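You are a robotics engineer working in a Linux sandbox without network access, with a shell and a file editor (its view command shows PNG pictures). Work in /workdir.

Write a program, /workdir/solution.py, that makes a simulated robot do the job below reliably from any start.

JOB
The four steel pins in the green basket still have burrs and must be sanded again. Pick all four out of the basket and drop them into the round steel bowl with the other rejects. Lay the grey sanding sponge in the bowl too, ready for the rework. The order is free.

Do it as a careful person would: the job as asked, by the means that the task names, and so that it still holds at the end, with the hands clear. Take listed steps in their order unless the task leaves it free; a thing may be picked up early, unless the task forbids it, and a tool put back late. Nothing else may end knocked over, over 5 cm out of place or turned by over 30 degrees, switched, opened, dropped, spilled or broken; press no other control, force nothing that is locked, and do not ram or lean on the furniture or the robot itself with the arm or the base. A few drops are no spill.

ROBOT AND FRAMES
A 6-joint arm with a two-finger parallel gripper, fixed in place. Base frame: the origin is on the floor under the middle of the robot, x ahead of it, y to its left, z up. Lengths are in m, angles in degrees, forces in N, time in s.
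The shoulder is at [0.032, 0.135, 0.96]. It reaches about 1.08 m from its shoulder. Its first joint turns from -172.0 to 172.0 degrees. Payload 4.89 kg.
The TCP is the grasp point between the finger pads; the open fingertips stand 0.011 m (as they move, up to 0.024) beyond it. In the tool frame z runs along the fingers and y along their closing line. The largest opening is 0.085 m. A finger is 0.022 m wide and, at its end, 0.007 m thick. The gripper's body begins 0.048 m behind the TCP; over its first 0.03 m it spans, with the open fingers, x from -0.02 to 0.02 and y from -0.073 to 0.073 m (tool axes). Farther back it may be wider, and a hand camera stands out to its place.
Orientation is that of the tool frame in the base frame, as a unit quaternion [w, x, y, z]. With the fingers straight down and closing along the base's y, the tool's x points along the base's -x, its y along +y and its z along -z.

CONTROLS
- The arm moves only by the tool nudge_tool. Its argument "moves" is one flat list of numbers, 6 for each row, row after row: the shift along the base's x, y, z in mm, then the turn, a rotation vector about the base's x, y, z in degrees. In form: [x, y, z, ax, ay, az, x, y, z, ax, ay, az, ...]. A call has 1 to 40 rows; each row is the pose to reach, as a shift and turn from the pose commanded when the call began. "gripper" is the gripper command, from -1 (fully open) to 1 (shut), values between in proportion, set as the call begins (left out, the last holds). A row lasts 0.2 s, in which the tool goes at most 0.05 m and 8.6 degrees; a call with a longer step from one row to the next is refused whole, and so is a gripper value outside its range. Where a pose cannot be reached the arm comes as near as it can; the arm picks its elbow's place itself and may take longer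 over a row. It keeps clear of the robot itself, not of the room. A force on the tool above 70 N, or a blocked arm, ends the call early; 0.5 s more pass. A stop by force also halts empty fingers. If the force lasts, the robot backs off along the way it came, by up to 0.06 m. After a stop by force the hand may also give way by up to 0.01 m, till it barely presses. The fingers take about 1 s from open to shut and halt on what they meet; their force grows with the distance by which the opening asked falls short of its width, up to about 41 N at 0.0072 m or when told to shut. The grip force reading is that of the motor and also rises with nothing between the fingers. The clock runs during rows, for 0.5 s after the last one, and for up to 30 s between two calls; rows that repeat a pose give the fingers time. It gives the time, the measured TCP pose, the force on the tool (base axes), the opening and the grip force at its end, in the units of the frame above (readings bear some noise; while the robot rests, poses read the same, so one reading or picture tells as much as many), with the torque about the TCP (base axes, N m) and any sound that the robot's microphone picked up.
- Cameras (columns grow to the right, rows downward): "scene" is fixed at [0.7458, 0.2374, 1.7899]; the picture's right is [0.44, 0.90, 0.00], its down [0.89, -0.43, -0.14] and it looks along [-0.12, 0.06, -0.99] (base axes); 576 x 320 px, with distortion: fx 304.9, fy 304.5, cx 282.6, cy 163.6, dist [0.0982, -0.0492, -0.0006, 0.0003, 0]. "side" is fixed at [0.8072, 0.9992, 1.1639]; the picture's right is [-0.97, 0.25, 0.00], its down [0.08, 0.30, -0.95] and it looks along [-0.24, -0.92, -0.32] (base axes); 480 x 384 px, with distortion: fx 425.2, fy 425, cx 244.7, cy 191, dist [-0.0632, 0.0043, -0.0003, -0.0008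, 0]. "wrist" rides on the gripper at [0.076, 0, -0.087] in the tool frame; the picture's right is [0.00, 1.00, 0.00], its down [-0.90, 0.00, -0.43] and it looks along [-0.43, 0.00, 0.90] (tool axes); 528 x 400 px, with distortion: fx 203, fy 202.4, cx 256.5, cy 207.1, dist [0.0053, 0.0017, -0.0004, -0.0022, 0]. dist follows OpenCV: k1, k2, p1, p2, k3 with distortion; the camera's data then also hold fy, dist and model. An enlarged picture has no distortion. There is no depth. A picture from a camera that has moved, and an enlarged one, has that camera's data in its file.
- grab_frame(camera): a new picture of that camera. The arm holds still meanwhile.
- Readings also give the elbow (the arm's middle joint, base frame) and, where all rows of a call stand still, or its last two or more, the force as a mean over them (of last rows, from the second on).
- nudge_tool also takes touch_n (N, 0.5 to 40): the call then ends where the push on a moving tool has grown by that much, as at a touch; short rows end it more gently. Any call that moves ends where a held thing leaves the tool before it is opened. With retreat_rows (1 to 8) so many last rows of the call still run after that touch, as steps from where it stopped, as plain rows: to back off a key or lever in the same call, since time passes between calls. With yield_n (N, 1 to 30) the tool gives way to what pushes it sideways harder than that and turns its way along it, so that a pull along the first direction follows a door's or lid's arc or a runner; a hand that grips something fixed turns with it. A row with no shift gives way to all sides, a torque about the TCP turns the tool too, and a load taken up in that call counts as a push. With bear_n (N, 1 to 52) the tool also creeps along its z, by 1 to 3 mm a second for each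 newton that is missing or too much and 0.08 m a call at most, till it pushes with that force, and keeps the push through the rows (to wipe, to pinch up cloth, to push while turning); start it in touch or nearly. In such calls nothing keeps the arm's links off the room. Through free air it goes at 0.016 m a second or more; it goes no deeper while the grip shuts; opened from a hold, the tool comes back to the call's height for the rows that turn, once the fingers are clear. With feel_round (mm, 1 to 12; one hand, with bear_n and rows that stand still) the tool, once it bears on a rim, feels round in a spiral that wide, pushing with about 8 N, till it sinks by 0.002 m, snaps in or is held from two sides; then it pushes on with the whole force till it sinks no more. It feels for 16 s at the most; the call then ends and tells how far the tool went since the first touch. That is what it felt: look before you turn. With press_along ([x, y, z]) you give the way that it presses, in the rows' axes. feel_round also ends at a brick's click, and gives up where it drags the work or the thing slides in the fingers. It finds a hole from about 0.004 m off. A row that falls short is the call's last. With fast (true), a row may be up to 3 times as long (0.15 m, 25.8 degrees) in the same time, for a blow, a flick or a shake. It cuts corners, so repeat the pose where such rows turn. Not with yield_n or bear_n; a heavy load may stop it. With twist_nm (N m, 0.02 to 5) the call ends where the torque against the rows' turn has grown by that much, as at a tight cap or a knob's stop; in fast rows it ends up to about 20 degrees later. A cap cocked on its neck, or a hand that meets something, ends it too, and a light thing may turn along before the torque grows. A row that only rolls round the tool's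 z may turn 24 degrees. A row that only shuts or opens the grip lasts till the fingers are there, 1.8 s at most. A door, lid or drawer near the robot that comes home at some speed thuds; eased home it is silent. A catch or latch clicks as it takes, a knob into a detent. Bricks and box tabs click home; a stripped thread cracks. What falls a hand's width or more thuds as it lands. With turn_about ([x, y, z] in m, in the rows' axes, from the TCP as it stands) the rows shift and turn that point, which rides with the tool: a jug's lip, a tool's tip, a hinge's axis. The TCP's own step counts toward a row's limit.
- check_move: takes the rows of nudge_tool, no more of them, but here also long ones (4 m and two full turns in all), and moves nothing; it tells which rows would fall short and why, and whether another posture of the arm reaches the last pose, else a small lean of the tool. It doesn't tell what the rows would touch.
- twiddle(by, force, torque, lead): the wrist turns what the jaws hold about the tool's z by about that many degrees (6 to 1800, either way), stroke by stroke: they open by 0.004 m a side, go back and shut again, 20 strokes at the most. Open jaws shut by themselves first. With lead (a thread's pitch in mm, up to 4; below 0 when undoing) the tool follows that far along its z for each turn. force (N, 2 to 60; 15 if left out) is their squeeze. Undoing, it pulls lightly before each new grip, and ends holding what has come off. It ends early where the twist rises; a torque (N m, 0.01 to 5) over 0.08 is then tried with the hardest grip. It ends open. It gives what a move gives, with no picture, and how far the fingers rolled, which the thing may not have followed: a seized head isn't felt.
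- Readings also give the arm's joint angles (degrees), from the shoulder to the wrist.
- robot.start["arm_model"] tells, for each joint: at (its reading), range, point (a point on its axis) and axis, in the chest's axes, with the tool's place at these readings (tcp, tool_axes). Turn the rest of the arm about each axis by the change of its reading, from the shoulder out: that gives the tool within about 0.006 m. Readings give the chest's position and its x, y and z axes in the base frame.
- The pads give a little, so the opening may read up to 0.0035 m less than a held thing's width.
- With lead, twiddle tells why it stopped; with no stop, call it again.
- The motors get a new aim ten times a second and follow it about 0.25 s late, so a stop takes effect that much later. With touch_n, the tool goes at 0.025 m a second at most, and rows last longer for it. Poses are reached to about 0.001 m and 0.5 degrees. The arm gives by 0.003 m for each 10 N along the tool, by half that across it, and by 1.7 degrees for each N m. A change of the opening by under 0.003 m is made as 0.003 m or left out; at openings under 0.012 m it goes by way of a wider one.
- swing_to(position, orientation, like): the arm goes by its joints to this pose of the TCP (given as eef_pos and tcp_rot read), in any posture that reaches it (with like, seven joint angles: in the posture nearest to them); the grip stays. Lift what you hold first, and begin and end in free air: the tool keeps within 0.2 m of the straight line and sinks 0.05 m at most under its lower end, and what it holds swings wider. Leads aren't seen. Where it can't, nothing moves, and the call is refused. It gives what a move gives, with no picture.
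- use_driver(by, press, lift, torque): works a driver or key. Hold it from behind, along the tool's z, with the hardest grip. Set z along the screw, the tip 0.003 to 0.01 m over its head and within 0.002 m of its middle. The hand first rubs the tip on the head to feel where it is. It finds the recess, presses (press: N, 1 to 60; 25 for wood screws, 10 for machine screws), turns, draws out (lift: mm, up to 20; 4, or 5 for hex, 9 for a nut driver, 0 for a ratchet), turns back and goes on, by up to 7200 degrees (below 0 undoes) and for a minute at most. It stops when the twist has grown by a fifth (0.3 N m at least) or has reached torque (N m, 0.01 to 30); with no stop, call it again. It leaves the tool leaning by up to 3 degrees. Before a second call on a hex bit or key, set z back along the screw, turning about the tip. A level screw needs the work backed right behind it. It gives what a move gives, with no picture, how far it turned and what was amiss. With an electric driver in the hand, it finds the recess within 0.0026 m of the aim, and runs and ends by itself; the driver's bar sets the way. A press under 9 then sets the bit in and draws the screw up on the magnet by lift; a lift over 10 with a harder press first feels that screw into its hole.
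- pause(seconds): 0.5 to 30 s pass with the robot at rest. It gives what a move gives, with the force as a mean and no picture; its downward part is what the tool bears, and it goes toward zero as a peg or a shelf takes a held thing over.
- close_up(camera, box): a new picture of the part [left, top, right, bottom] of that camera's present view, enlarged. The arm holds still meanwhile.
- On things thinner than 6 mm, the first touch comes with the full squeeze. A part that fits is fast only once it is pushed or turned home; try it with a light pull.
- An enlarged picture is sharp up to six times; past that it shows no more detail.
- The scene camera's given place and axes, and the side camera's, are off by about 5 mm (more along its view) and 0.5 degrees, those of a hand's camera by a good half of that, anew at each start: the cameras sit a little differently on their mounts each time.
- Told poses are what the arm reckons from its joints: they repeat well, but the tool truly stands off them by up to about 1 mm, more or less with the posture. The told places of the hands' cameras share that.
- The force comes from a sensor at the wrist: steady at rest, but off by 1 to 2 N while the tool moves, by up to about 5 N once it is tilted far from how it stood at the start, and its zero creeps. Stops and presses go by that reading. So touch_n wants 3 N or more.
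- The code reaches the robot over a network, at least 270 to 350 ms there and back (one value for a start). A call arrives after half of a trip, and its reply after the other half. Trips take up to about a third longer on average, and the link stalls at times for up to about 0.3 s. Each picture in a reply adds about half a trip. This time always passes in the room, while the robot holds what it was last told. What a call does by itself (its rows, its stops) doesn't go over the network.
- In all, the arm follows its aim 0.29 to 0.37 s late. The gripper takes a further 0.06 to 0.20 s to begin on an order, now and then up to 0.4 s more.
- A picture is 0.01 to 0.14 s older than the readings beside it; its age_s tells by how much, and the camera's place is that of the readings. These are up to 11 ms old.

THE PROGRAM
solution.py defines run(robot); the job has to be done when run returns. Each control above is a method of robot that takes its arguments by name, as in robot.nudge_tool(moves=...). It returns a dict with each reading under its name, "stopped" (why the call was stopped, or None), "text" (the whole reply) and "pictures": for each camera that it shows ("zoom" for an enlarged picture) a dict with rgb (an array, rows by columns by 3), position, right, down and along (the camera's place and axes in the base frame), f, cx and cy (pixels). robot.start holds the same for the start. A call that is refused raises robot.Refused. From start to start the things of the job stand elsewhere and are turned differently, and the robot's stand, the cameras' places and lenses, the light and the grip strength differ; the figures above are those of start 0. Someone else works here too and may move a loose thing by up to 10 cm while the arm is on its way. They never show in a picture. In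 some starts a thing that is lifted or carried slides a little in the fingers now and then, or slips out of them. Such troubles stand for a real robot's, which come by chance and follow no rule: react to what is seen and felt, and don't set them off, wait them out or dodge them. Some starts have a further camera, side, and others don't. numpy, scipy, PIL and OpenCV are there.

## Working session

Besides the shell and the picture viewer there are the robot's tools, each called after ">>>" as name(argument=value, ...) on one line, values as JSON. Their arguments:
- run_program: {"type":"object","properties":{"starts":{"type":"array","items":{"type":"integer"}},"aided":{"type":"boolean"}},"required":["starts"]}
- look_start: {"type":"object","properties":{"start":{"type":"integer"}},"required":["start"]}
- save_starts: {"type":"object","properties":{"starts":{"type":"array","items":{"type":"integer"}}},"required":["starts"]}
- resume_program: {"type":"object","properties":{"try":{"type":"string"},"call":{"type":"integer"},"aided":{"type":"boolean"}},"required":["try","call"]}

Start 0 reads:
clock: 0.0
eef_pos: [0.5103, 0.2316, 1.1414]
tcp_rot: [0.0, 0.0, 1.0, 0.0]
wrist_force: [0.0, 0.0, 0.0]
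wrist_torque: [0.0, 0.0, 0.0]
opening: 0.0851
gripper_force: 0.0
joint angles: [11.9, -0.5, 0.0, 90.7, 90.2, 90.0, 11.9]
elbow: [0.0549, 0.006, 1.3851]
chest position: [-0.0001, -0.0001, 0.96]
chest axes: [[1.0, 0.0, 0.0], [0.0, 1.0, 0.0], [0.0, 0.0, 1.0]]
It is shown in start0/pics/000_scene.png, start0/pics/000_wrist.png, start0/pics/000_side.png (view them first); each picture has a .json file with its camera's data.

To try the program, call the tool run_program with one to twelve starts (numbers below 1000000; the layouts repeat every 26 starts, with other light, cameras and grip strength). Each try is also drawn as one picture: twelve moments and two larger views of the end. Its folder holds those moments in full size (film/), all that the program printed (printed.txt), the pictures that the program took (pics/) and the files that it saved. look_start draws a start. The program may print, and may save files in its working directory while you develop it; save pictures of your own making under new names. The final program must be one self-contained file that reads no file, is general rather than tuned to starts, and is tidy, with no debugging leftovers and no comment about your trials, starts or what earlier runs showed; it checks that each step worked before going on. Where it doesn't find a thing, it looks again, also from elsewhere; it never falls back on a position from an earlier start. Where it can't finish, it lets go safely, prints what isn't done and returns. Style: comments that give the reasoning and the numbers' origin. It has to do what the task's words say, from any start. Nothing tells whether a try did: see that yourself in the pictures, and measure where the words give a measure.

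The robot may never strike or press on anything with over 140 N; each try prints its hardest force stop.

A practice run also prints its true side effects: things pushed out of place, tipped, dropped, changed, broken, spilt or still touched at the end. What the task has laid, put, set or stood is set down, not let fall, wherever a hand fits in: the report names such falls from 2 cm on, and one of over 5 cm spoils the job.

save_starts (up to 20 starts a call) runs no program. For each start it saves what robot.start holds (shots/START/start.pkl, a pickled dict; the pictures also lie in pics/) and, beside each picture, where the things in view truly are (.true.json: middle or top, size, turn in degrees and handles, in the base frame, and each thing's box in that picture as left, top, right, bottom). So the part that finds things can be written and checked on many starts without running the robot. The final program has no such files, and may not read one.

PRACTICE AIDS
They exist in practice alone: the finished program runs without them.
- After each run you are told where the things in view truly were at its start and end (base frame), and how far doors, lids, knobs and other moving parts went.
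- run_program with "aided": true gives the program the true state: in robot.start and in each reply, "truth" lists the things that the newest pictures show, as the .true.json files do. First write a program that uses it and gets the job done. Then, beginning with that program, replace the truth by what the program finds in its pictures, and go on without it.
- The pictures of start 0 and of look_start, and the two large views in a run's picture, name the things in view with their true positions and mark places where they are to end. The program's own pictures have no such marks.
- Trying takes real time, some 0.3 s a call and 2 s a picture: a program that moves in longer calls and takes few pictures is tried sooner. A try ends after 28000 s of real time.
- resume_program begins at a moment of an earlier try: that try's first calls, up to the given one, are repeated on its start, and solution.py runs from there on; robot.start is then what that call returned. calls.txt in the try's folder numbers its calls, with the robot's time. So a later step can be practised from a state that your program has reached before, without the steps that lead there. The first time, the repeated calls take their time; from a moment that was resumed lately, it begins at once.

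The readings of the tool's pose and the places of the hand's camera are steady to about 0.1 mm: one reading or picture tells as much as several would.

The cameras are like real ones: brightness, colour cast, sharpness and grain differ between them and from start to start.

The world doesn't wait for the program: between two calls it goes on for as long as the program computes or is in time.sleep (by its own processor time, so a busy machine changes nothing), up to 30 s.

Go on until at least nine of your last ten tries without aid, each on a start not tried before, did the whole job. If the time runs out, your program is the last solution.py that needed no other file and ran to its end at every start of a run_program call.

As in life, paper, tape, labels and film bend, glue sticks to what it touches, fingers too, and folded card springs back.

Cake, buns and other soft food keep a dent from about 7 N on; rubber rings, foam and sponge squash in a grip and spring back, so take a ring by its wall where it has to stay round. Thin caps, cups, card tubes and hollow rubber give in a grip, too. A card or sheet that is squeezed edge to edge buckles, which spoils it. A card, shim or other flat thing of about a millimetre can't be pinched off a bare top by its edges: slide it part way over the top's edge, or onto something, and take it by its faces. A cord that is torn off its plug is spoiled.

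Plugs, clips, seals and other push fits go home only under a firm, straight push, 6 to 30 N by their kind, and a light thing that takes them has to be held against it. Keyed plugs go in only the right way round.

```bash
cd /workdir; ls -laR . | head -50; cat start0/pics/*.json; nproc; free -g; python3 -c "import sys,cv2,numpy,scipy;print(sys.version,cv2.__version__,numpy.__version__,scipy.__version__)"; pip list 2>/dev/null
```

```text
.:
total 16
drwxr-xr-x  4 agent agent 4096 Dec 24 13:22 .
drwxr-xr-x 22 root  root  4096 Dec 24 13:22 ..
drwxr-xr-x  2 agent agent 4096 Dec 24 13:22 pics
drwxr-xr-x  3 agent agent 4096 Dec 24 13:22 start0

./pics:
total 8
drwxr-xr-x 2 agent agent 4096 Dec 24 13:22 .
drwxr-xr-x 4 agent agent 4096 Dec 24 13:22 ..

./start0:
total 12
drwxr-xr-x 3 agent agent 4096 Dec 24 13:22 .
drwxr-xr-x 4 agent agent 4096 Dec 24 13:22 ..
drwxr-xr-x 2 agent agent 4096 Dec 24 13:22 pics

./start0/pics:
total 856
drwxr-xr-x 2 agent agent   4096 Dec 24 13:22 .
drwxr-xr-x 3 agent agent   4096 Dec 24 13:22 ..
-rw-r--r-- 1 agent agent    276 Jan  1  1970 000_scene.json
-rw-r--r-- 1 agent agent 277272 Jan  1  1970 000_scene.png
-rw-r--r-- 1 agent agent    276 Jan  1  1970 000_side.json
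-rw-r--r-- 1 agent agent 271035 Jan  1  1970 000_side.png
-rw-r--r-- 1 agent agent    275 Jan  1  1970 000_wrist.json
-rw-r--r-- 1 agent agent 300068 Jan  1  1970 000_wrist.png
{"position": [0.7458, 0.2374, 1.7899], "right": [0.4374, 0.8993, 0.0], "down": [0.8907, -0.4332, -0.1376], "along": [-0.1237, 0.0602, -0.9905], "f": 304.9, "cx": 282.6, "cy": 163.6, "fy": 304.5, "dist": [0.0982, -0.0492, -0.0006, 0.0003, 0], "model": "radial", "age_s": 0.116}{"position": [0.8072, 0.9992, 1.1639], "right": [-0.9673, 0.2538, 0.0], "down": [0.0799, 0.3047, -0.9491], "along": [-0.2408, -0.918, -0.315], "f": 425.2, "cx": 244.7, "cy": 191.0, "fy": 425.0, "dist": [-0.0632, 0.0043, -0.0003, -0.0008, 0], "model": "radial", "age_s": 0.121}{"position": [0.4341, 0.2316, 1.2283], "right": [-0.002, 1.0, -0.0016], "down": [0.9033, 0.0025, 0.4291], "along": [0.4291, -0.0006, -0.9033], "f": 203.0, "cx": 256.5, "cy": 207.1, "fy": 202.4, "dist": [0.0053, 0.0017, -0.0004, -0.0022, 0], "model": "radial", "age_s": 0.051}2
               total        used        free      shared  buff/cache   available
Mem:               3           0           3           0           0           3
Swap:              0           0           0
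3.13.15 (main, Aug  5 2026, 12:25:43) [GCC 15.3.0] 4.12.0 2.3.5 1.16.1
```

View /workdir/start0/pics/000_scene.png

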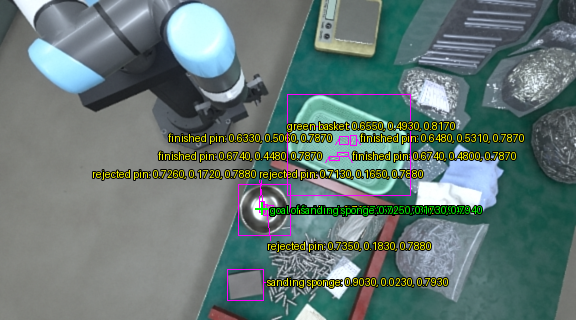

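View /workdir/start0/pics/000_wrist.png

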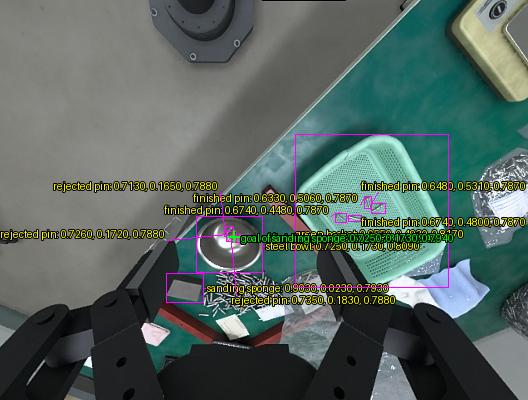

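View /workdir/start0/pics/000_side.png

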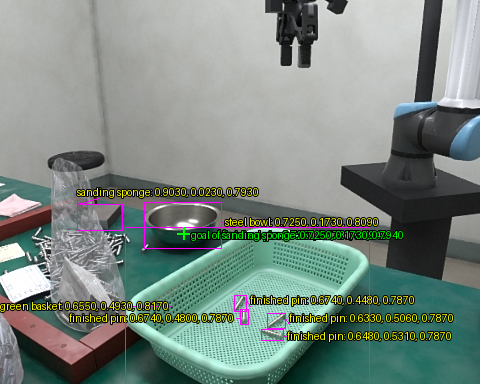

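>>> save_starts(starts=[0,1,2,3,4,5,6,7,8,9,10,11,12,13,14,15,16,17,18,19])

```text
shots/0: start.pkl, pics/000_scene.true.json, pics/000_wrist.true.json, pics/000_side.true.json
shots/1: start.pkl, pics/000_scene.true.json, pics/000_wrist.true.json, pics/000_side.true.json
shots/2: start.pkl, pics/000_scene.true.json, pics/000_wrist.true.json, pics/000_side.true.json
shots/3: start.pkl, pics/000_scene.true.json, pics/000_wrist.true.json, pics/000_side.true.json
shots/4: start.pkl, pics/000_scene.true.json, pics/000_wrist.true.json, pics/000_side.true.json
shots/5: start.pkl, pics/000_scene.true.json, pics/000_wrist.true.json, pics/000_side.true.json
shots/6: start.pkl, pics/000_scene.true.json, pics/000_wrist.true.json, pics/000_side.true.json
shots/7: start.pkl, pics/000_scene.true.json, pics/000_wrist.true.json, pics/000_side.true.json
shots/8: start.pkl, pics/000_scene.true.json, pics/000_wrist.true.json, pics/000_side.true.json
shots/9: start.pkl, pics/000_scene.true.json, pics/000_wrist.true.json, pics/000_side.true.json
shots/10: start.pkl, pics/000_scene.true.json, pics/000_wrist.true.json, pics/000_side.true.json
shots/11: start.pkl, pics/000_scene.true.json, pics/000_wrist.true.json, pics/000_side.true.json
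shots/12: start.pkl, pics/000_scene.true.json, pics/000_wrist.true.json, pics/000_side.true.json
shots/13: start.pkl, pics/000_scene.true.json, pics/000_wrist.true.json, pics/000_side.true.json
shots/14: start.pkl, pics/000_scene.true.json, pics/000_wrist.true.json, pics/000_side.true.json
shots/15: start.pkl, pics/000_scene.true.json, pics/000_wrist.true.json, pics/000_side.true.json
shots/16: start.pkl, pics/000_scene.true.json, pics/000_wrist.true.json, pics/000_side.true.json
shots/17: start.pkl, pics/000_scene.true.json, pics/000_wrist.true.json, pics/000_side.true.json
shots/18: start.pkl, pics/000_scene.true.json, pics/000_wrist.true.json, pics/000_side.true.json
shots/19: start.pkl, pics/000_scene.true.json, pics/000_wrist.true.json, pics/000_side.true.json
```

>>> save_starts(starts=[20,21,22,23,24,25,26,27,28,29,30,31,32,33,34,35,36,37,38,39])

```text
shots/20: start.pkl, pics/000_scene.true.json, pics/000_wrist.true.json, pics/000_side.true.json
shots/21: start.pkl, pics/000_scene.true.json, pics/000_wrist.true.json, pics/000_side.true.json
shots/22: start.pkl, pics/000_scene.true.json, pics/000_wrist.true.json, pics/000_side.true.json
shots/23: start.pkl, pics/000_scene.true.json, pics/000_wrist.true.json, pics/000_side.true.json
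shots/24: start.pkl, pics/000_scene.true.json, pics/000_wrist.true.json, pics/000_side.true.json
shots/25: start.pkl, pics/000_scene.true.json, pics/000_wrist.true.json, pics/000_side.true.json
shots/26: start.pkl, pics/000_scene.true.json, pics/000_wrist.true.json, pics/000_side.true.json
shots/27: start.pkl, pics/000_scene.true.json, pics/000_wrist.true.json, pics/000_side.true.json
shots/28: start.pkl, pics/000_scene.true.json, pics/000_wrist.true.json, pics/000_side.true.json
shots/29: start.pkl, pics/000_scene.true.json, pics/000_wrist.true.json, pics/000_side.true.json
shots/30: start.pkl, pics/000_scene.true.json, pics/000_wrist.true.json, pics/000_side.true.json
shots/31: start.pkl, pics/000_scene.true.json, pics/000_wrist.true.json, pics/000_side.true.json
shots/32: start.pkl, pics/000_scene.true.json, pics/000_wrist.true.json, pics/000_side.true.json
shots/33: start.pkl, pics/000_scene.true.json, pics/000_wrist.true.json, pics/000_side.true.json
shots/34: start.pkl, pics/000_scene.true.json, pics/000_wrist.true.json, pics/000_side.true.json
shots/35: start.pkl, pics/000_scene.true.json, pics/000_wrist.true.json, pics/000_side.true.json
shots/36: start.pkl, pics/000_scene.true.json, pics/000_wrist.true.json, pics/000_side.true.json
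shots/37: start.pkl, pics/000_scene.true.json, pics/000_wrist.true.json, pics/000_side.true.json
shots/38: start.pkl, pics/000_scene.true.json, pics/000_wrist.true.json, pics/000_side.true.json
shots/39: start.pkl, pics/000_scene.true.json, pics/000_wrist.true.json, pics/000_side.true.json
```

```bash
cd /workdir; ls shots/0 shots/0/pics; cat shots/0/pics/000_scene.true.json; echo; python3 -c "
import pickle,numpy as np
d=pickle.load(open('shots/0/start.pkl','rb'))
for k,v in d.items():
    if k=='pictures':
        for c,p in v.items(): print(c,{a:(b if a!='rgb' else b.shape) for a,b in p.items()})
    else: print(k,repr(v))
"
```

```text
shots/0:
pics
start.pkl

shots/0/pics:
000_scene.json
000_scene.png
000_scene.true.json
000_side.json
000_side.png
000_side.true.json
000_wrist.json
000_wrist.png
000_wrist.true.json
{"time_s": 0.0, "things": [{"name": "finished pin", "centre": [0.674, 0.448, 0.787], "size": [0.032, 0.011, 0.011], "yaw": 53.0, "tilt": 4, "foot_top_z": [0.781, 0.794], "box": [329, 156, 339, 160]}, {"name": "steel bowl", "centre": [0.725, 0.173, 0.809], "size": [0.158, 0.154, 0.058], "yaw": -45.0, "tilt": 0, "foot_top_z": [0.78, 0.838], "box": [238, 184, 290, 235]}, {"name": "finished pin", "centre": [0.674, 0.48, 0.787], "size": [0.032, 0.011, 0.011], "yaw": -104.0, "tilt": 4, "foot_top_z": [0.781, 0.794], "box": [337, 152, 348, 156]}, {"name": "finished pin", "centre": [0.633, 0.506, 0.787], "size": [0.032, 0.011, 0.011], "yaw": 30.0, "tilt": 4, "foot_top_z": [0.781, 0.794], "box": [339, 136, 348, 144]}, {"name": "finished pin", "centre": [0.648, 0.531, 0.787], "size": [0.032, 0.011, 0.011], "yaw": -47.0, "tilt": 4, "foot_top_z": [0.781, 0.794], "box": [350, 135, 356, 145]}, {"name": "sanding sponge", "centre": [0.903, 0.023, 0.793], "corners": [[0.95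, 0.06, 0.793], [0.885, 0.08, 0.792], [0.856, -0.014, 0.792], [0.921, -0.034, 0.793]], "top_z": 0.805, "box": [227, 269, 263, 300]}, {"name": "rejected pin", "centre": [0.713, 0.165, 0.788], "size": [0.032, 0.011, 0.011], "yaw": -37.0, "tilt": 4, "foot_top_z": [0.782, 0.795], "box": [259, 201, 264, 212]}, {"name": "rejected pin", "centre": [0.726, 0.172, 0.788], "size": [0.032, 0.011, 0.011], "yaw": 140.0, "tilt": 4, "foot_top_z": [0.782, 0.795], "box": [263, 204, 267, 215]}, {"name": "rejected pin", "centre": [0.735, 0.183, 0.788], "size": [0.032, 0.011, 0.011], "yaw": -51.0, "tilt": 4, "foot_top_z": [0.782, 0.795], "box": [267, 205, 273, 215]}, {"name": "green basket", "centre": [0.655, 0.493, 0.817], "size": [0.229, 0.355, 0.074], "yaw": -51.0, "tilt": 0, "foot_top_z": [0.78, 0.854], "box": [287, 94, 410, 195]}]}
stopped None
text 'clock: 0.0\neef_pos: [0.5103, 0.2316, 1.1414]\ntcp_rot: [0.0, 0.0, 1.0, 0.0]\nwrist_force: [0.0, 0.0, 0.0]\nwrist_torque: [0.0, 0.0, 0.0]\nopening: 0.0851\ngripper_force: 0.0\njoint angles: [11.9, -0.5, 0.0, 90.7, 90.2, 90.0, 11.9]\nelbow: [0.0549, 0.006, 1.3851]\nchest position: [-0.0001, -0.0001, 0.96]\nchest axes: [[1.0, 0.0, 0.0], [0.0, 1.0, 0.0], [0.0, 0.0, 1.0]]'
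clock 0.0
eef_pos [0.5103, 0.2316, 1.1414]
tcp_rot [0.0, 0.0, 1.0, 0.0]
wrist_force [0.0, 0.0, 0.0]
wrist_torque [0.0, 0.0, 0.0]
opening 0.0851
gripper_force 0.0
joint angles [11.9, -0.5, 0.0, 90.7, 90.2, 90.0, 11.9]
elbow [0.0549, 0.006, 1.3851]
chest position [-0.0001, -0.0001, 0.96]
chest axes [[1.0, 0.0, 0.0], [0.0, 1.0, 0.0], [0.0, 0.0, 1.0]]
scene {'position': array([0.7458, 0.2374, 1.7899]), 'right': array([0.4374, 0.8993, 0.    ]), 'down': array([ 0.8907, -0.4332, -0.1376]), 'along': array([-0.1237,  0.0602, -0.9905]), 'f': 304.9, 'cx': 282.6, 'cy': 163.6, 'fy': 304.5, 'dist': array([ 0.0982, -0.0492, -0.0006,  0.0003,  0.    ]), 'model': 'radial', 'age_s': 0.116, 'rgb': (320, 576, 3)}
wrist {'position': array([0.4341, 0.2316, 1.2283]), 'right': array([-0.002 ,  1.    , -0.0016]), 'down': array([0.9033, 0.0025, 0.4291]), 'along': array([ 4.291e-01, -6.000e-04, -9.033e-01]), 'f': 203.0, 'cx': 256.5, 'cy': 207.1, 'fy': 202.4, 'dist': array([ 0.0053,  0.0017, -0.0004, -0.0022,  0.    ]), 'model': 'radial', 'age_s': 0.051, 'rgb': (400, 528, 3)}
side {'position': array([0.8072, 0.9992, 1.1639]), 'right': array([-0.9673,  0.2538,  0.    ]), 'down': array([ 0.0799,  0.3047, -0.9491]), 'along': array([-0.2408, -0.918 , -0.315 ]), 'f': 425.2, 'cx': 244.7, 'cy': 191.0, 'fy': 425.0, 'dist': array([-0.0632,  0.0043, -0.0003, -0.0008,  0.    ]), 'model': 'radial', 'age_s': 0.121, 'rgb': (384, 480, 3)}
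arm_model {'at': [11.91, -0.46, 0.0, 90.69, 90.22, 90.02, 11.87], 'range': [[-170.0, 170.0], [-95.0, 112.0], [0.0, 0.0], [2.0, 164.0], [-66.0, 273.0], [-170.0, 170.0], [-175.0, 175.0]], 'point': [[0.06, 0.0, 0.0], [0.0315, 0.135, 0.0], [0.0315, 0.135, 0.0], [0.0552, 0.0061, 0.425], [0.4388, 0.087, 0.4234], [0.4126, 0.2113, 0.4234], [0.5104, 0.2319, 0.3234]], 'axis': [[0.0, 0.0, 1.0], [-0.2063, 0.9785, 0.0], [0.0, 0.0, 0.0], [-0.2063, 0.9785, 0.0], [0.2063, -0.9785, 0.0], [-0.9785, -0.2063, 0.0002], [-0.0002, -0.0003, -1.0]], 'slides': [False, False, False, False, False, False, False], 'tcp': [0.5104, 0.2318, 0.1813], 'tool_axes': [[-1.0, -0.0006, 0.0002], [-0.0006, 1.0, -0.0003], [-0.0002, -0.0003, -1.0]]}
```

```bash
cd /workdir; mkdir -p dev; cat > dev/mont.py <<'E'
import pickle,numpy as np,cv2,sys
def mont(ims,cols,w=None):
    h=max(i.shape[0] for i in ims); w=max(i.shape[1] for i in ims)
    rows=(len(ims)+cols-1)//cols
    o=np.zeros((rows*h,cols*w,3),np.uint8)
    for k,i in enumerate(ims):
        r,c=divmod(k,cols); o[r*h:r*h+i.shape[0],c*w:c*w+i.shape[1]]=i
    return o
if __name__=='__main__':
  for cam in ['scene','wrist']:
    for g in range(2):
        ims=[]
        for s in range(g*12,g*12+12):
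            d=pickle.load(open(f'shots/{s}/start.pkl','rb'))
            im=d['pictures'][cam]['rgb'][:,:,::-1].copy()
            cv2.putText(im,str(s),(5,20),0,0.7,(0,0,255),2)
            ims.append(im)
        cv2.imwrite(f'dev/m_{cam}{g}.png',mont(ims,3))
E
python3 dev/mont.py
```

```text
(no output)
```

View /workdir/dev/m_scene0.png

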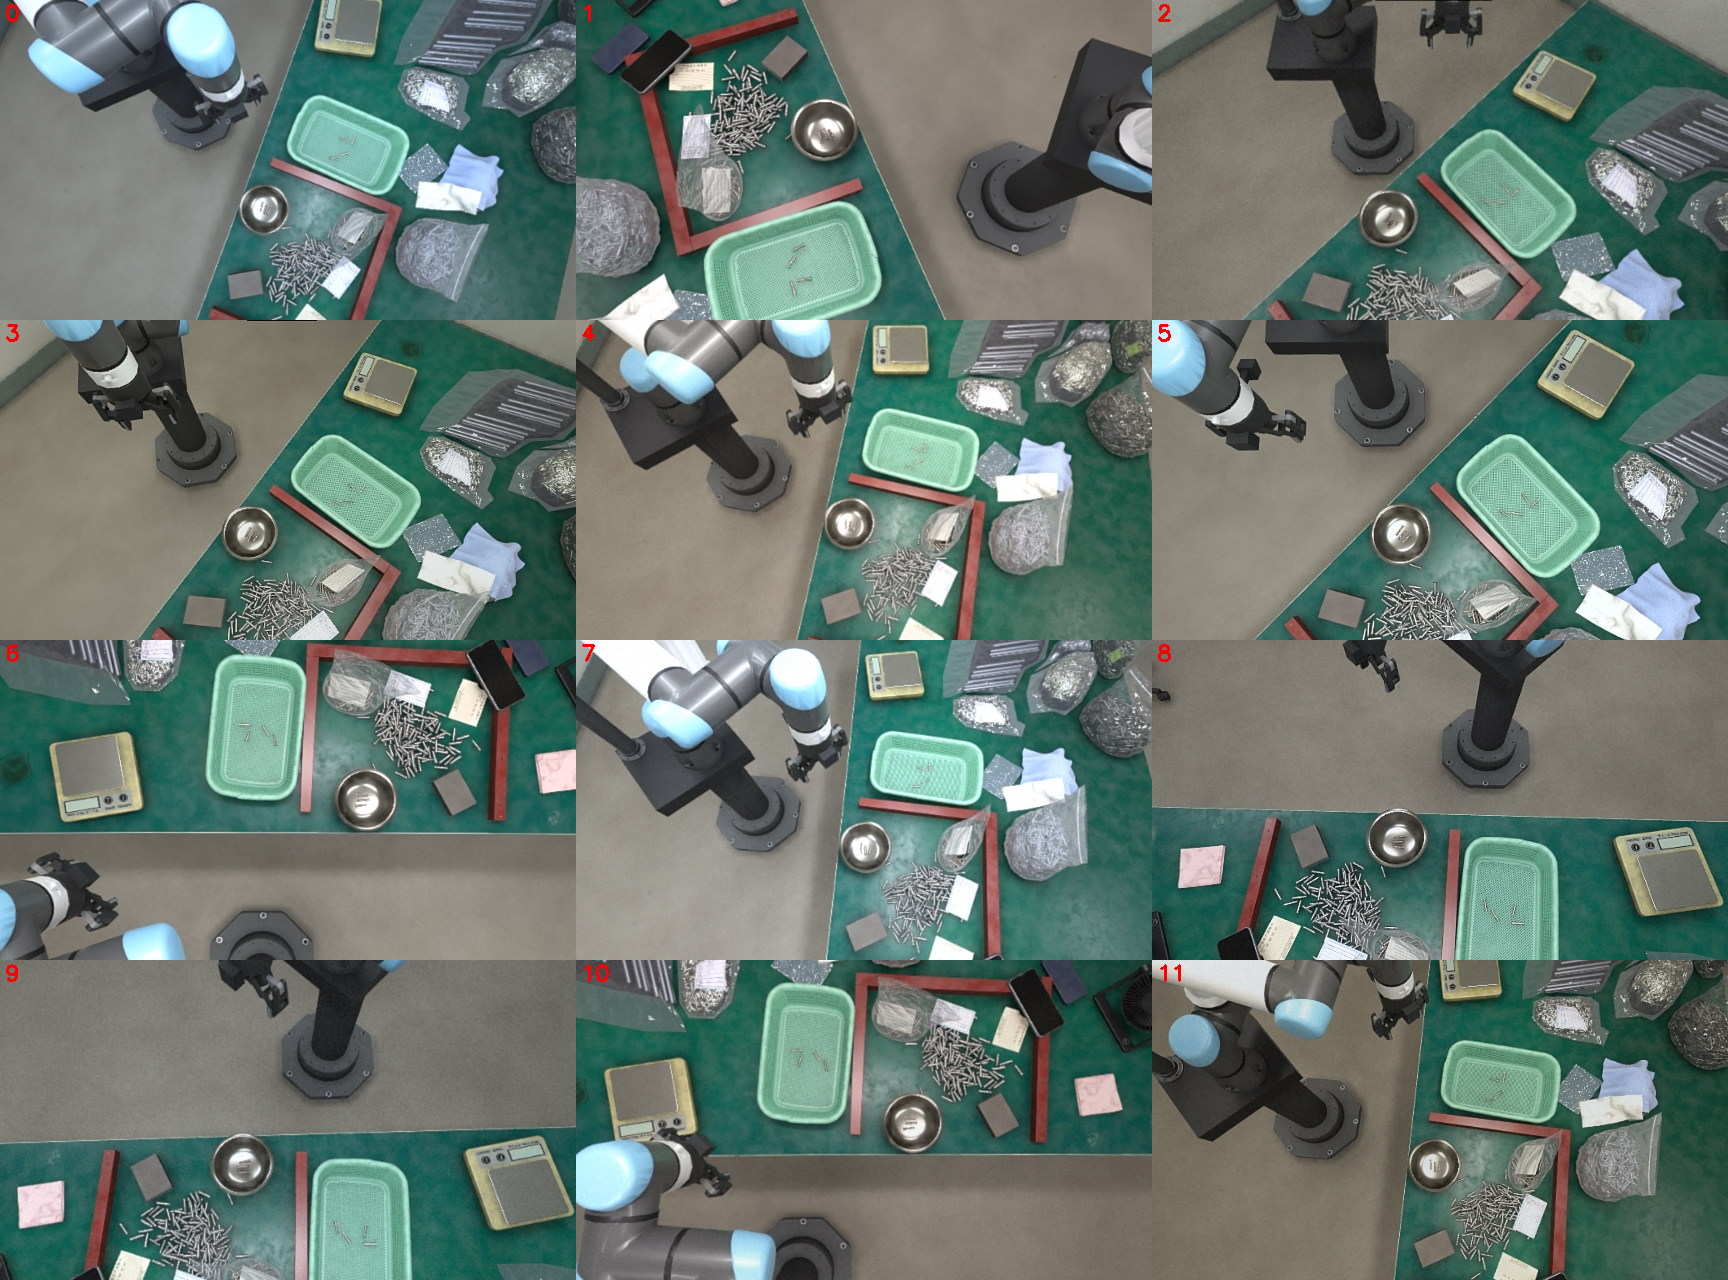

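View /workdir/dev/m_wrist0.png

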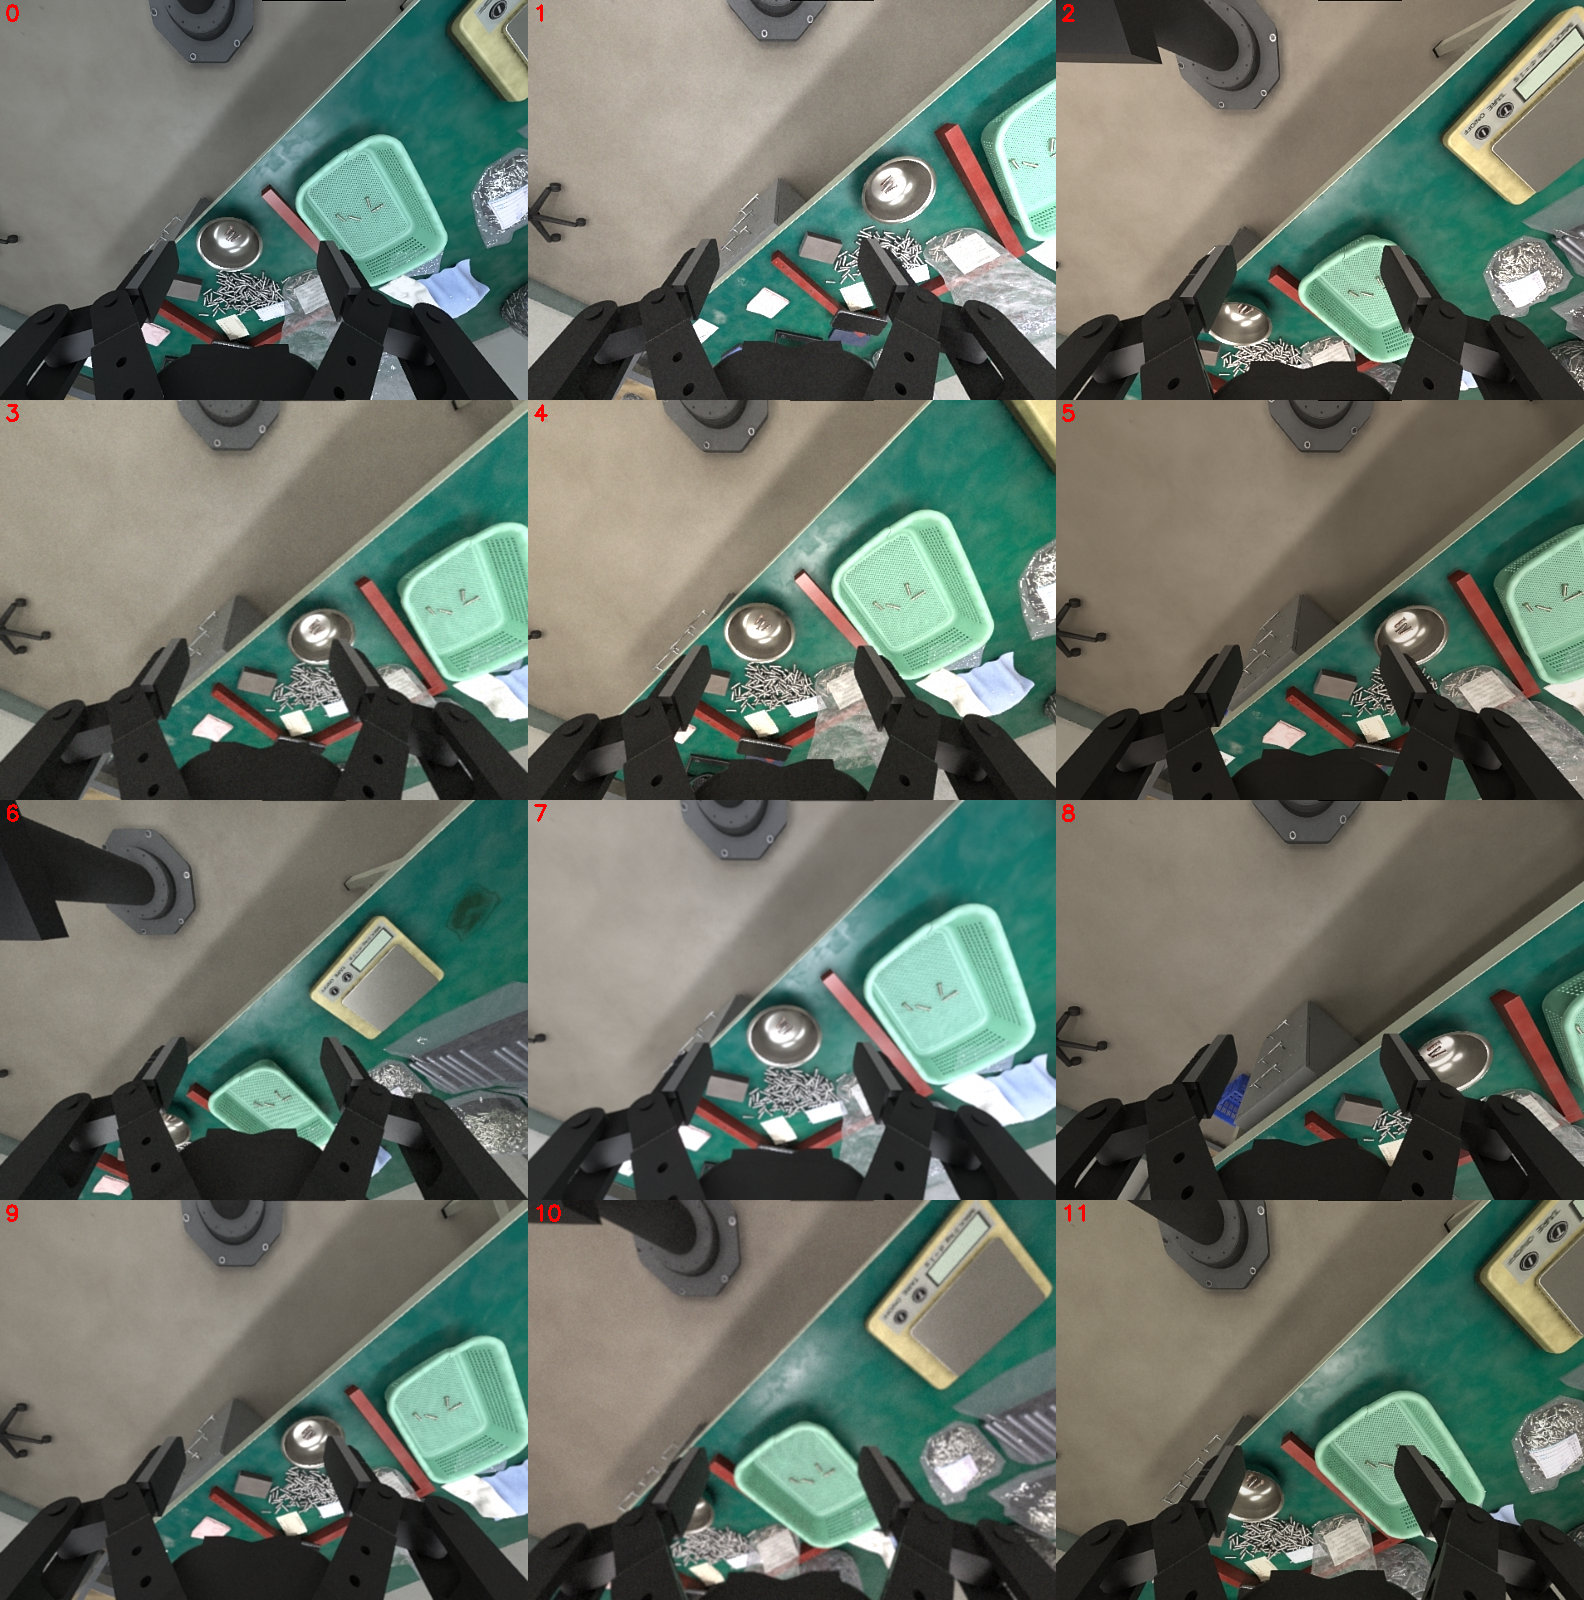

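```bash
cd /workdir; python3 -c "
import pickle,json,numpy as np
for s in range(40):
    d=pickle.load(open(f'shots/{s}/start.pkl','rb'))
    t=json.load(open(f'shots/{s}/pics/000_scene.true.json'))['things']
    o=[]
    for n in ['green basket','steel bowl','sanding sponge']:
        for x in t:
            if x['name']==n: o.append((x['centre'],x.get('size'),x.get('yaw')))
    print(s,d['eef_pos'],list(d['pictures'])[2:],d['pictures']['scene']['rgb'].shape[:2],o, sum(x['name']=='finished pin' for x in t))
"
```

```text
0 [0.5103, 0.2316, 1.1414] ['side'] (320, 576) [([0.655, 0.493, 0.817], [0.229, 0.355, 0.074], -51.0), ([0.725, 0.173, 0.809], [0.158, 0.154, 0.058], -45.0), ([0.903, 0.023, 0.793], None, None)] 4
1 [0.6056, 0.0357, 1.1571] ['side'] (320, 576) [([0.689, 0.279, 0.809], [0.158, 0.154, 0.058], -45.0), ([0.868, 0.129, 0.793], None, None)] 4
2 [0.3096, 0.38, 1.0646] ['side'] (320, 576) [([0.62, 0.528, 0.817], [0.229, 0.355, 0.074], -50.0), ([0.689, 0.209, 0.809], [0.158, 0.154, 0.058], -45.0), ([0.868, 0.059, 0.793], None, None)] 4
3 [0.5646, 0.1308, 1.1461] ['side'] (320, 576) [([0.76, 0.28, 0.809], [0.158, 0.154, 0.058], -45.0), ([0.938, 0.13, 0.793], None, None)] 4
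4 [0.5524, 0.2974, 1.1318] ['side'] (320, 576) [([0.655, 0.564, 0.817], [0.229, 0.355, 0.074], -51.0), ([0.725, 0.244, 0.809], [0.158, 0.154, 0.058], -45.0), ([0.903, 0.094, 0.793], None, None)] 4
5 [0.5596, -0.0402, 1.1105] ['side'] (320, 576) [([0.725, 0.174, 0.809], [0.158, 0.154, 0.058], -45.0), ([0.903, 0.024, 0.793], None, None)] 4
6 [0.1888, 0.5474, 1.123] ['side'] (320, 576) [([0.689, 0.279, 0.809], [0.158, 0.154, 0.058], -45.0), ([0.868, 0.129, 0.793], None, None)] 4
7 [0.5236, 0.2082, 1.1051] ['side'] (320, 576) [([0.62, 0.528, 0.817], [0.229, 0.355, 0.074], -51.0), ([0.689, 0.209, 0.809], [0.158, 0.154, 0.058], -45.0), ([0.868, 0.059, 0.793], None, None)] 4
8 [0.56, 0.0129, 1.0498] ['side'] (320, 576) [([0.76, 0.279, 0.809], [0.158, 0.154, 0.058], -45.0), ([0.938, 0.129, 0.793], None, None)] 4
9 [0.5028, 0.105, 1.1576] ['side'] (320, 576) [([0.725, 0.244, 0.809], [0.158, 0.154, 0.058], -45.0), ([0.903, 0.094, 0.793], None, None)] 4
10 [0.3623, 0.4209, 1.0863] ['side'] (320, 576) [([0.655, 0.493, 0.817], [0.229, 0.355, 0.074], -51.0), ([0.725, 0.173, 0.809], [0.158, 0.154, 0.058], -45.0), ([0.903, 0.023, 0.793], None, None)] 4
11 [0.396, 0.4242, 1.0709] ['side'] (320, 576) [([0.62, 0.599, 0.817], [0.229, 0.355, 0.074], -51.0), ([0.689, 0.279, 0.809], [0.158, 0.154, 0.058], -45.0), ([0.868, 0.129, 0.793], None, None)] 4
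12 [0.3611, 0.3024, 1.1205] ['side'] (320, 576) [([0.689, 0.209, 0.809], [0.158, 0.154, 0.058], -45.0), ([0.868, 0.059, 0.793], None, None)] 4
13 [0.4607, 0.379, 1.1114] ['side'] (320, 576) [([0.691, 0.599, 0.817], [0.229, 0.355, 0.074], -51.0), ([0.76, 0.279, 0.809], [0.158, 0.154, 0.058], -45.0), ([0.938, 0.129, 0.793], None, None)] 4
14 [0.3585, 0.452, 1.1117] ['side'] (320, 576) [([0.655, 0.564, 0.817], [0.229, 0.355, 0.074], -51.0), ([0.725, 0.244, 0.809], [0.158, 0.154, 0.058], -45.0), ([0.903, 0.094, 0.793], None, None)] 4
15 [0.4362, 0.3274, 1.1198] ['side'] (320, 576) [([0.655, 0.493, 0.817], [0.229, 0.355, 0.074], -51.0), ([0.725, 0.173, 0.809], [0.158, 0.154, 0.058], -45.0), ([0.903, 0.023, 0.793], None, None)] 4
16 [0.4508, 0.3744, 1.1218] ['side'] (320, 576) [([0.62, 0.599, 0.817], [0.229, 0.355, 0.074], -51.0), ([0.689, 0.279, 0.809], [0.158, 0.154, 0.058], -45.0), ([0.868, 0.129, 0.793], None, None)] 4
17 [0.2485, 0.503, 1.1381] ['side'] (320, 576) [([0.689, 0.209, 0.809], [0.158, 0.154, 0.058], -45.0), ([0.868, 0.059, 0.793], None, None)] 4
18 [0.4662, 0.2569, 1.147] ['side'] (320, 576) [([0.76, 0.279, 0.809], [0.158, 0.154, 0.058], -45.0), ([0.938, 0.129, 0.793], None, None)] 4
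19 [0.3762, 0.3603, 1.1019] ['side'] (320, 576) [([0.725, 0.244, 0.809], [0.158, 0.154, 0.058], -45.0), ([0.903, 0.094, 0.793], None, None)] 4
20 [0.228, 0.5801, 1.0842] ['side'] (320, 576) [([0.689, 0.279, 0.809], [0.158, 0.154, 0.058], -45.0), ([0.868, 0.129, 0.793], None, None)] 4
21 [0.5747, -0.1642, 1.1196] ['side'] (320, 576) [([0.689, 0.209, 0.809], [0.158, 0.154, 0.058], -45.0), ([0.868, 0.059, 0.793], None, None)] 4
22 [0.636, -0.009, 1.0999] ['side'] (320, 576) [([0.76, 0.279, 0.809], [0.158, 0.154, 0.058], -45.0), ([0.938, 0.129, 0.793], None, None)] 4
23 [0.21, 0.5199, 1.154] ['side'] (320, 576) [([0.725, 0.244, 0.809], [0.158, 0.154, 0.058], -45.0), ([0.903, 0.094, 0.793], None, None)] 4
24 [0.5546, 0.0781, 1.0927] ['side'] (320, 576) [([0.76, 0.28, 0.809], [0.158, 0.154, 0.058], -45.0), ([0.938, 0.13, 0.793], None, None)] 4
25 [0.2668, 0.4321, 1.1042] ['side'] (320, 576) [([0.725, 0.244, 0.809], [0.158, 0.154, 0.058], -45.0), ([0.903, 0.094, 0.793], None, None)] 4
26 [0.6005, -0.1723, 1.0683] ['side'] (320, 576) [([0.725, 0.174, 0.809], [0.158, 0.154, 0.058], -45.0), ([0.903, 0.024, 0.793], None, None)] 4
27 [0.1368, 0.5397, 1.1187] ['side'] (320, 576) [([0.689, 0.279, 0.809], [0.158, 0.154, 0.058], -45.0), ([0.868, 0.129, 0.793], None, None)] 4
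28 [0.5603, -0.0142, 1.1318] ['side'] (320, 576) [([0.689, 0.209, 0.809], [0.158, 0.154, 0.058], -45.0), ([0.868, 0.059, 0.793], None, None)] 4
29 [0.5582, -0.0521, 1.0738] ['side'] (320, 576) [([0.76, 0.279, 0.809], [0.158, 0.154, 0.058], -45.0), ([0.938, 0.129, 0.793], None, None)] 4
30 [0.5904, -0.1506, 1.0936] ['side'] (320, 576) [([0.725, 0.244, 0.809], [0.158, 0.154, 0.058], -45.0), ([0.903, 0.094, 0.793], None, None)] 4
31 [0.4974, 0.3048, 1.1027] ['side'] (320, 576) [([0.655, 0.493, 0.817], [0.229, 0.355, 0.074], -51.0), ([0.725, 0.173, 0.809], [0.158, 0.154, 0.058], -45.0), ([0.903, 0.023, 0.793], None, None)] 4
32 [0.5554, -0.0737, 1.1164] ['side'] (320, 576) [([0.689, 0.28, 0.809], [0.158, 0.154, 0.058], -45.0), ([0.868, 0.13, 0.793], None, None)] 4
33 [0.56, -0.027, 1.1072] ['side'] (320, 576) [([0.689, 0.209, 0.809], [0.158, 0.154, 0.058], -45.0), ([0.868, 0.059, 0.793], None, None)] 4
34 [0.3167, 0.4485, 1.1181] ['side'] (320, 576) [([0.76, 0.279, 0.809], [0.158, 0.154, 0.058], -45.0), ([0.938, 0.129, 0.793], None, None)] 4
35 [0.5563, -0.0676, 1.1086] ['side'] (320, 576) [([0.725, 0.244, 0.809], [0.158, 0.154, 0.058], -45.0), ([0.903, 0.094, 0.793], None, None)] 4
36 [0.5583, -0.0497, 1.0749] ['side'] (320, 576) [([0.725, 0.173, 0.809], [0.158, 0.154, 0.058], -45.0), ([0.903, 0.023, 0.793], None, None)] 4
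37 [0.5585, 0.171, 1.0781] ['side'] (320, 576) [([0.689, 0.279, 0.809], [0.158, 0.154, 0.058], -45.0), ([0.868, 0.129, 0.793], None, None)] 4
38 [0.4946, 0.3679, 1.066] ['side'] (320, 576) [([0.62, 0.528, 0.817], [0.229, 0.355, 0.074], -51.0), ([0.689, 0.209, 0.809], [0.158, 0.154, 0.058], -45.0), ([0.868, 0.059, 0.793], None, None)] 4
39 [0.4266, 0.224, 1.0958] ['side'] (320, 576) [([0.76, 0.279, 0.809], [0.158, 0.154, 0.058], -45.0), ([0.938, 0.129, 0.793], None, None)] 4
```

```bash
cd /workdir; python3 -c "
import pickle,json,numpy as np
for s in range(0,28):
    d=pickle.load(open(f'shots/{s}/start.pkl','rb'))
    t=json.load(open(f'shots/{s}/pics/000_scene.true.json'))['things']
    b=[x for x in t if x['name']=='steel bowl'][0]['centre']
    print(s,[(round(1000*(x['centre'][0]-b[0])),round(1000*(x['centre'][1]-b[1])),x['yaw']) for x in t if x['name']=='finished pin'], np.round(d['pictures']['scene']['position'],2), round(d['pictures']['scene']['f']), round(d['pictures']['wrist']['f']),np.round(d['pictures']['wrist']['position']-d['eef_pos'],3),np.round(d['pictures']['wrist']['along'],2),d['tcp_rot'])
names=set()
for s in range(40):
  for c in ['scene','wrist','side']:
    for x in json.load(open(f'shots/{s}/pics/000_{c}.true.json'))['things']: names.add(x['name'])
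print(names)
"
python3 - <<'E'
import sys; sys.path.insert(0,'/workdir/dev')
from mont import *
ims=[]
for s in range(12):
    d=pickle.load(open(f'/workdir/shots/{s}/start.pkl','rb'))
    im=d['pictures']['side']['rgb'][:,:,::-1].copy()
    cv2.putText(im,str(s),(5,20),0,0.7,(0,0,255),2)
    ims.append(im)
cv2.imwrite('/workdir/dev/m_side0.png',mont(ims,4))
E
```

```text
0 [(-51, 275, 53.0), (-51, 307, -104.0), (-92, 333, 30.0), (-77, 358, -47.0)] [0.75 0.24 1.79] 305 203 [-0.076  0.     0.087] [ 0.43 -0.   -0.9 ] [0.0, 0.0, 1.0, 0.0]
1 [(-50, 275, 53.0), (-50, 307, -104.0), (-91, 333, 30.0), (-77, 358, -47.0)] [0.49 0.57 1.75] 415 203 [-0.076  0.     0.087] [ 0.43 -0.   -0.9 ] [0.0, 0.0, 1.0, 0.0]
2 [(-50, 275, 53.0), (-50, 306, -104.0), (-92, 332, 30.0), (-77, 357, -47.0)] [0.94 0.33 1.73] 343 203 [-0.076 -0.     0.087] [ 0.43 -0.   -0.9 ] [0.0, -0.001, 1.0, 0.0]
3 [(-50, 274, 53.0), (-51, 306, -104.0), (-92, 332, 30.0), (-77, 357, -47.0)] [1.   0.33 1.75] 329 203 [-0.076 -0.     0.087] [ 0.43  0.   -0.9 ] [0.0, 0.0, 1.0, 0.0]
4 [(-51, 275, 53.0), (-51, 306, -104.0), (-92, 332, 30.0), (-77, 357, -47.0)] [0.88 0.16 1.76] 311 203 [-0.077 -0.     0.087] [ 0.43  0.   -0.9 ] [0.001, -0.001, 1.0, 0.0]
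5 [(-51, 274, 53.0), (-51, 306, -104.0), (-92, 332, 30.0), (-77, 357, -47.0)] [0.8  0.26 1.79] 370 203 [-0.077 -0.     0.087] [ 0.43 -0.   -0.9 ] [0.001, 0.001, 1.0, 0.0]
6 [(-50, 275, 53.0), (-50, 307, -104.0), (-91, 333, 30.0), (-77, 358, -47.0)] [0.5  0.4  1.86] 408 203 [-0.076  0.     0.087] [ 0.43 -0.   -0.9 ] [0.0, 0.0, 1.0, 0.0]
7 [(-50, 274, 53.0), (-50, 306, -104.0), (-91, 332, 30.0), (-77, 357, -47.0)] [0.84 0.06 1.75] 310 203 [-0.076  0.     0.087] [ 0.43 -0.   -0.9 ] [0.0, 0.001, 1.0, 0.0]
8 [(-50, 275, 53.0), (-50, 307, -104.0), (-92, 333, 30.0), (-77, 358, -47.0)] [0.87 0.54 1.76] 377 203 [-0.076  0.     0.087] [ 0.43  0.   -0.9 ] [-0.001, 0.0, 1.0, 0.001]
9 [(-51, 275, 53.0), (-51, 307, -104.0), (-92, 332, 30.0), (-77, 358, -47.0)] [0.77 0.44 1.78] 382 203 [-0.076  0.     0.087] [ 0.43  0.   -0.9 ] [0.001, 0.0, 1.0, 0.0]
10 [(-51, 275, 53.0), (-51, 307, -104.0), (-92, 333, 30.0), (-77, 358, -47.0)] [0.58 0.26 1.8 ] 374 203 [-0.077  0.     0.087] [ 0.43  0.   -0.9 ] [0.0, 0.0, 1.0, 0.0]
11 [(-50, 275, 53.0), (-50, 307, -104.0), (-91, 333, 30.0), (-77, 358, -47.0)] [0.77 0.22 1.79] 323 203 [-0.076 -0.     0.087] [ 0.43  0.   -0.9 ] [0.0, 0.0, 1.0, 0.0]
12 [(-50, 274, 53.0), (-50, 306, -104.0), (-91, 332, 30.0), (-77, 357, -47.0)] [0.57 0.43 1.78] 316 203 [-0.076  0.     0.087] [ 0.43  0.   -0.9 ] [0.001, 0.0, 1.0, 0.001]
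13 [(-50, 275, 53.0), (-50, 307, -104.0), (-92, 333, 30.0), (-77, 358, -47.0)] [0.97 0.36 1.76] 343 203 [-0.076  0.     0.087] [ 0.43  0.   -0.9 ] [0.0, 0.0, 1.0, 0.0]
14 [(-51, 275, 53.0), (-51, 306, -104.0), (-92, 332, 30.0), (-77, 357, -47.0)] [0.56 0.05 1.75] 358 203 [-0.076 -0.     0.087] [ 0.43 -0.   -0.9 ] [0.0, 0.0, 1.0, 0.0]
15 [(-51, 275, 53.0), (-51, 307, -104.0), (-92, 333, 30.0), (-77, 358, -47.0)] [0.76 0.09 1.78] 303 203 [-0.076 -0.     0.087] [ 0.43 -0.   -0.9 ] [0.0, 0.0, 1.0, 0.0]
16 [(-50, 275, 53.0), (-50, 307, -104.0), (-91, 333, 30.0), (-77, 358, -47.0)] [0.9  0.47 1.75] 428 203 [-0.076  0.     0.087] [ 0.43  0.   -0.9 ] [0.001, 0.0, 1.0, 0.0]
17 [(-50, 274, 53.0), (-50, 306, -104.0), (-91, 332, 30.0), (-77, 357, -47.0)] [0.71 0.43 1.83] 428 203 [-0.076 -0.     0.087] [ 0.43 -0.   -0.9 ] [0.001, -0.001, 1.0, 0.0]
18 [(-50, 275, 53.0), (-50, 307, -104.0), (-92, 333, 30.0), (-77, 358, -47.0)] [0.62 0.05 1.76] 370 203 [-0.076  0.     0.087] [ 0.43 -0.   -0.9 ] [0.001, 0.0, 1.0, -0.001]
19 [(-51, 275, 53.0), (-51, 306, -104.0), (-92, 332, 30.0), (-77, 357, -47.0)] [0.68 0.11 1.79] 312 203 [-0.076 -0.     0.087] [ 0.43 -0.   -0.9 ] [0.0, 0.001, 1.0, 0.0]
20 [(-50, 275, 53.0), (-50, 307, -104.0), (-91, 333, 30.0), (-77, 358, -47.0)] [0.9  0.35 1.79] 300 203 [-0.077  0.     0.087] [ 0.43  0.   -0.9 ] [0.0, 0.0, 1.0, 0.0]
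21 [(-50, 275, 53.0), (-50, 306, -104.0), (-92, 332, 30.0), (-77, 357, -47.0)] [0.62 0.44 1.8 ] 339 203 [-0.077  0.     0.087] [ 0.43 -0.   -0.9 ] [0.0, 0.0, 1.0, 0.0]
22 [(-50, 275, 53.0), (-50, 307, -104.0), (-92, 333, 30.0), (-77, 358, -47.0)] [0.97 0.4  1.76] 428 203 [-0.077 -0.     0.087] [ 0.43 -0.   -0.9 ] [0.0, 0.0, 1.0, 0.0]
23 [(-51, 275, 53.0), (-51, 306, -104.0), (-92, 332, 30.0), (-77, 357, -47.0)] [0.45 0.34 1.87] 393 203 [-0.076 -0.     0.087] [ 0.43 -0.   -0.9 ] [0.0, 0.0, 1.0, 0.0]
24 [(-50, 274, 53.0), (-51, 306, -104.0), (-92, 332, 30.0), (-77, 357, -47.0)] [0.79 0.27 1.81] 317 203 [-0.076  0.     0.087] [ 0.43  0.   -0.9 ] [0.0, -0.001, 1.0, 0.0]
25 [(-51, 275, 53.0), (-51, 306, -104.0), (-92, 332, 30.0), (-77, 357, -47.0)] [0.66 0.02 1.78] 318 203 [-0.076  0.     0.087] [ 0.43  0.   -0.9 ] [0.0, 0.0, 1.0, 0.0]
26 [(-51, 274, 53.0), (-51, 306, -104.0), (-92, 332, 30.0), (-77, 357, -47.0)] [0.5  0.26 1.81] 428 203 [-0.077  0.     0.087] [ 0.43  0.   -0.9 ] [0.0, 0.0, 1.0, 0.0]
27 [(-50, 275, 53.0), (-50, 307, -104.0), (-91, 333, 30.0), (-77, 358, -47.0)] [0.42 0.73 1.81] 390 203 [-0.077  0.     0.087] [ 0.43  0.   -0.9 ] [0.0, 0.0, 1.0, 0.001]
{'steel bowl', 'green basket', 'sanding sponge', 'rejected pin', 'on-off key', 'rough pin', 'finished pin', 'open pin bag', 'parts scale', 'tare key', 'bagged pin'}
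```

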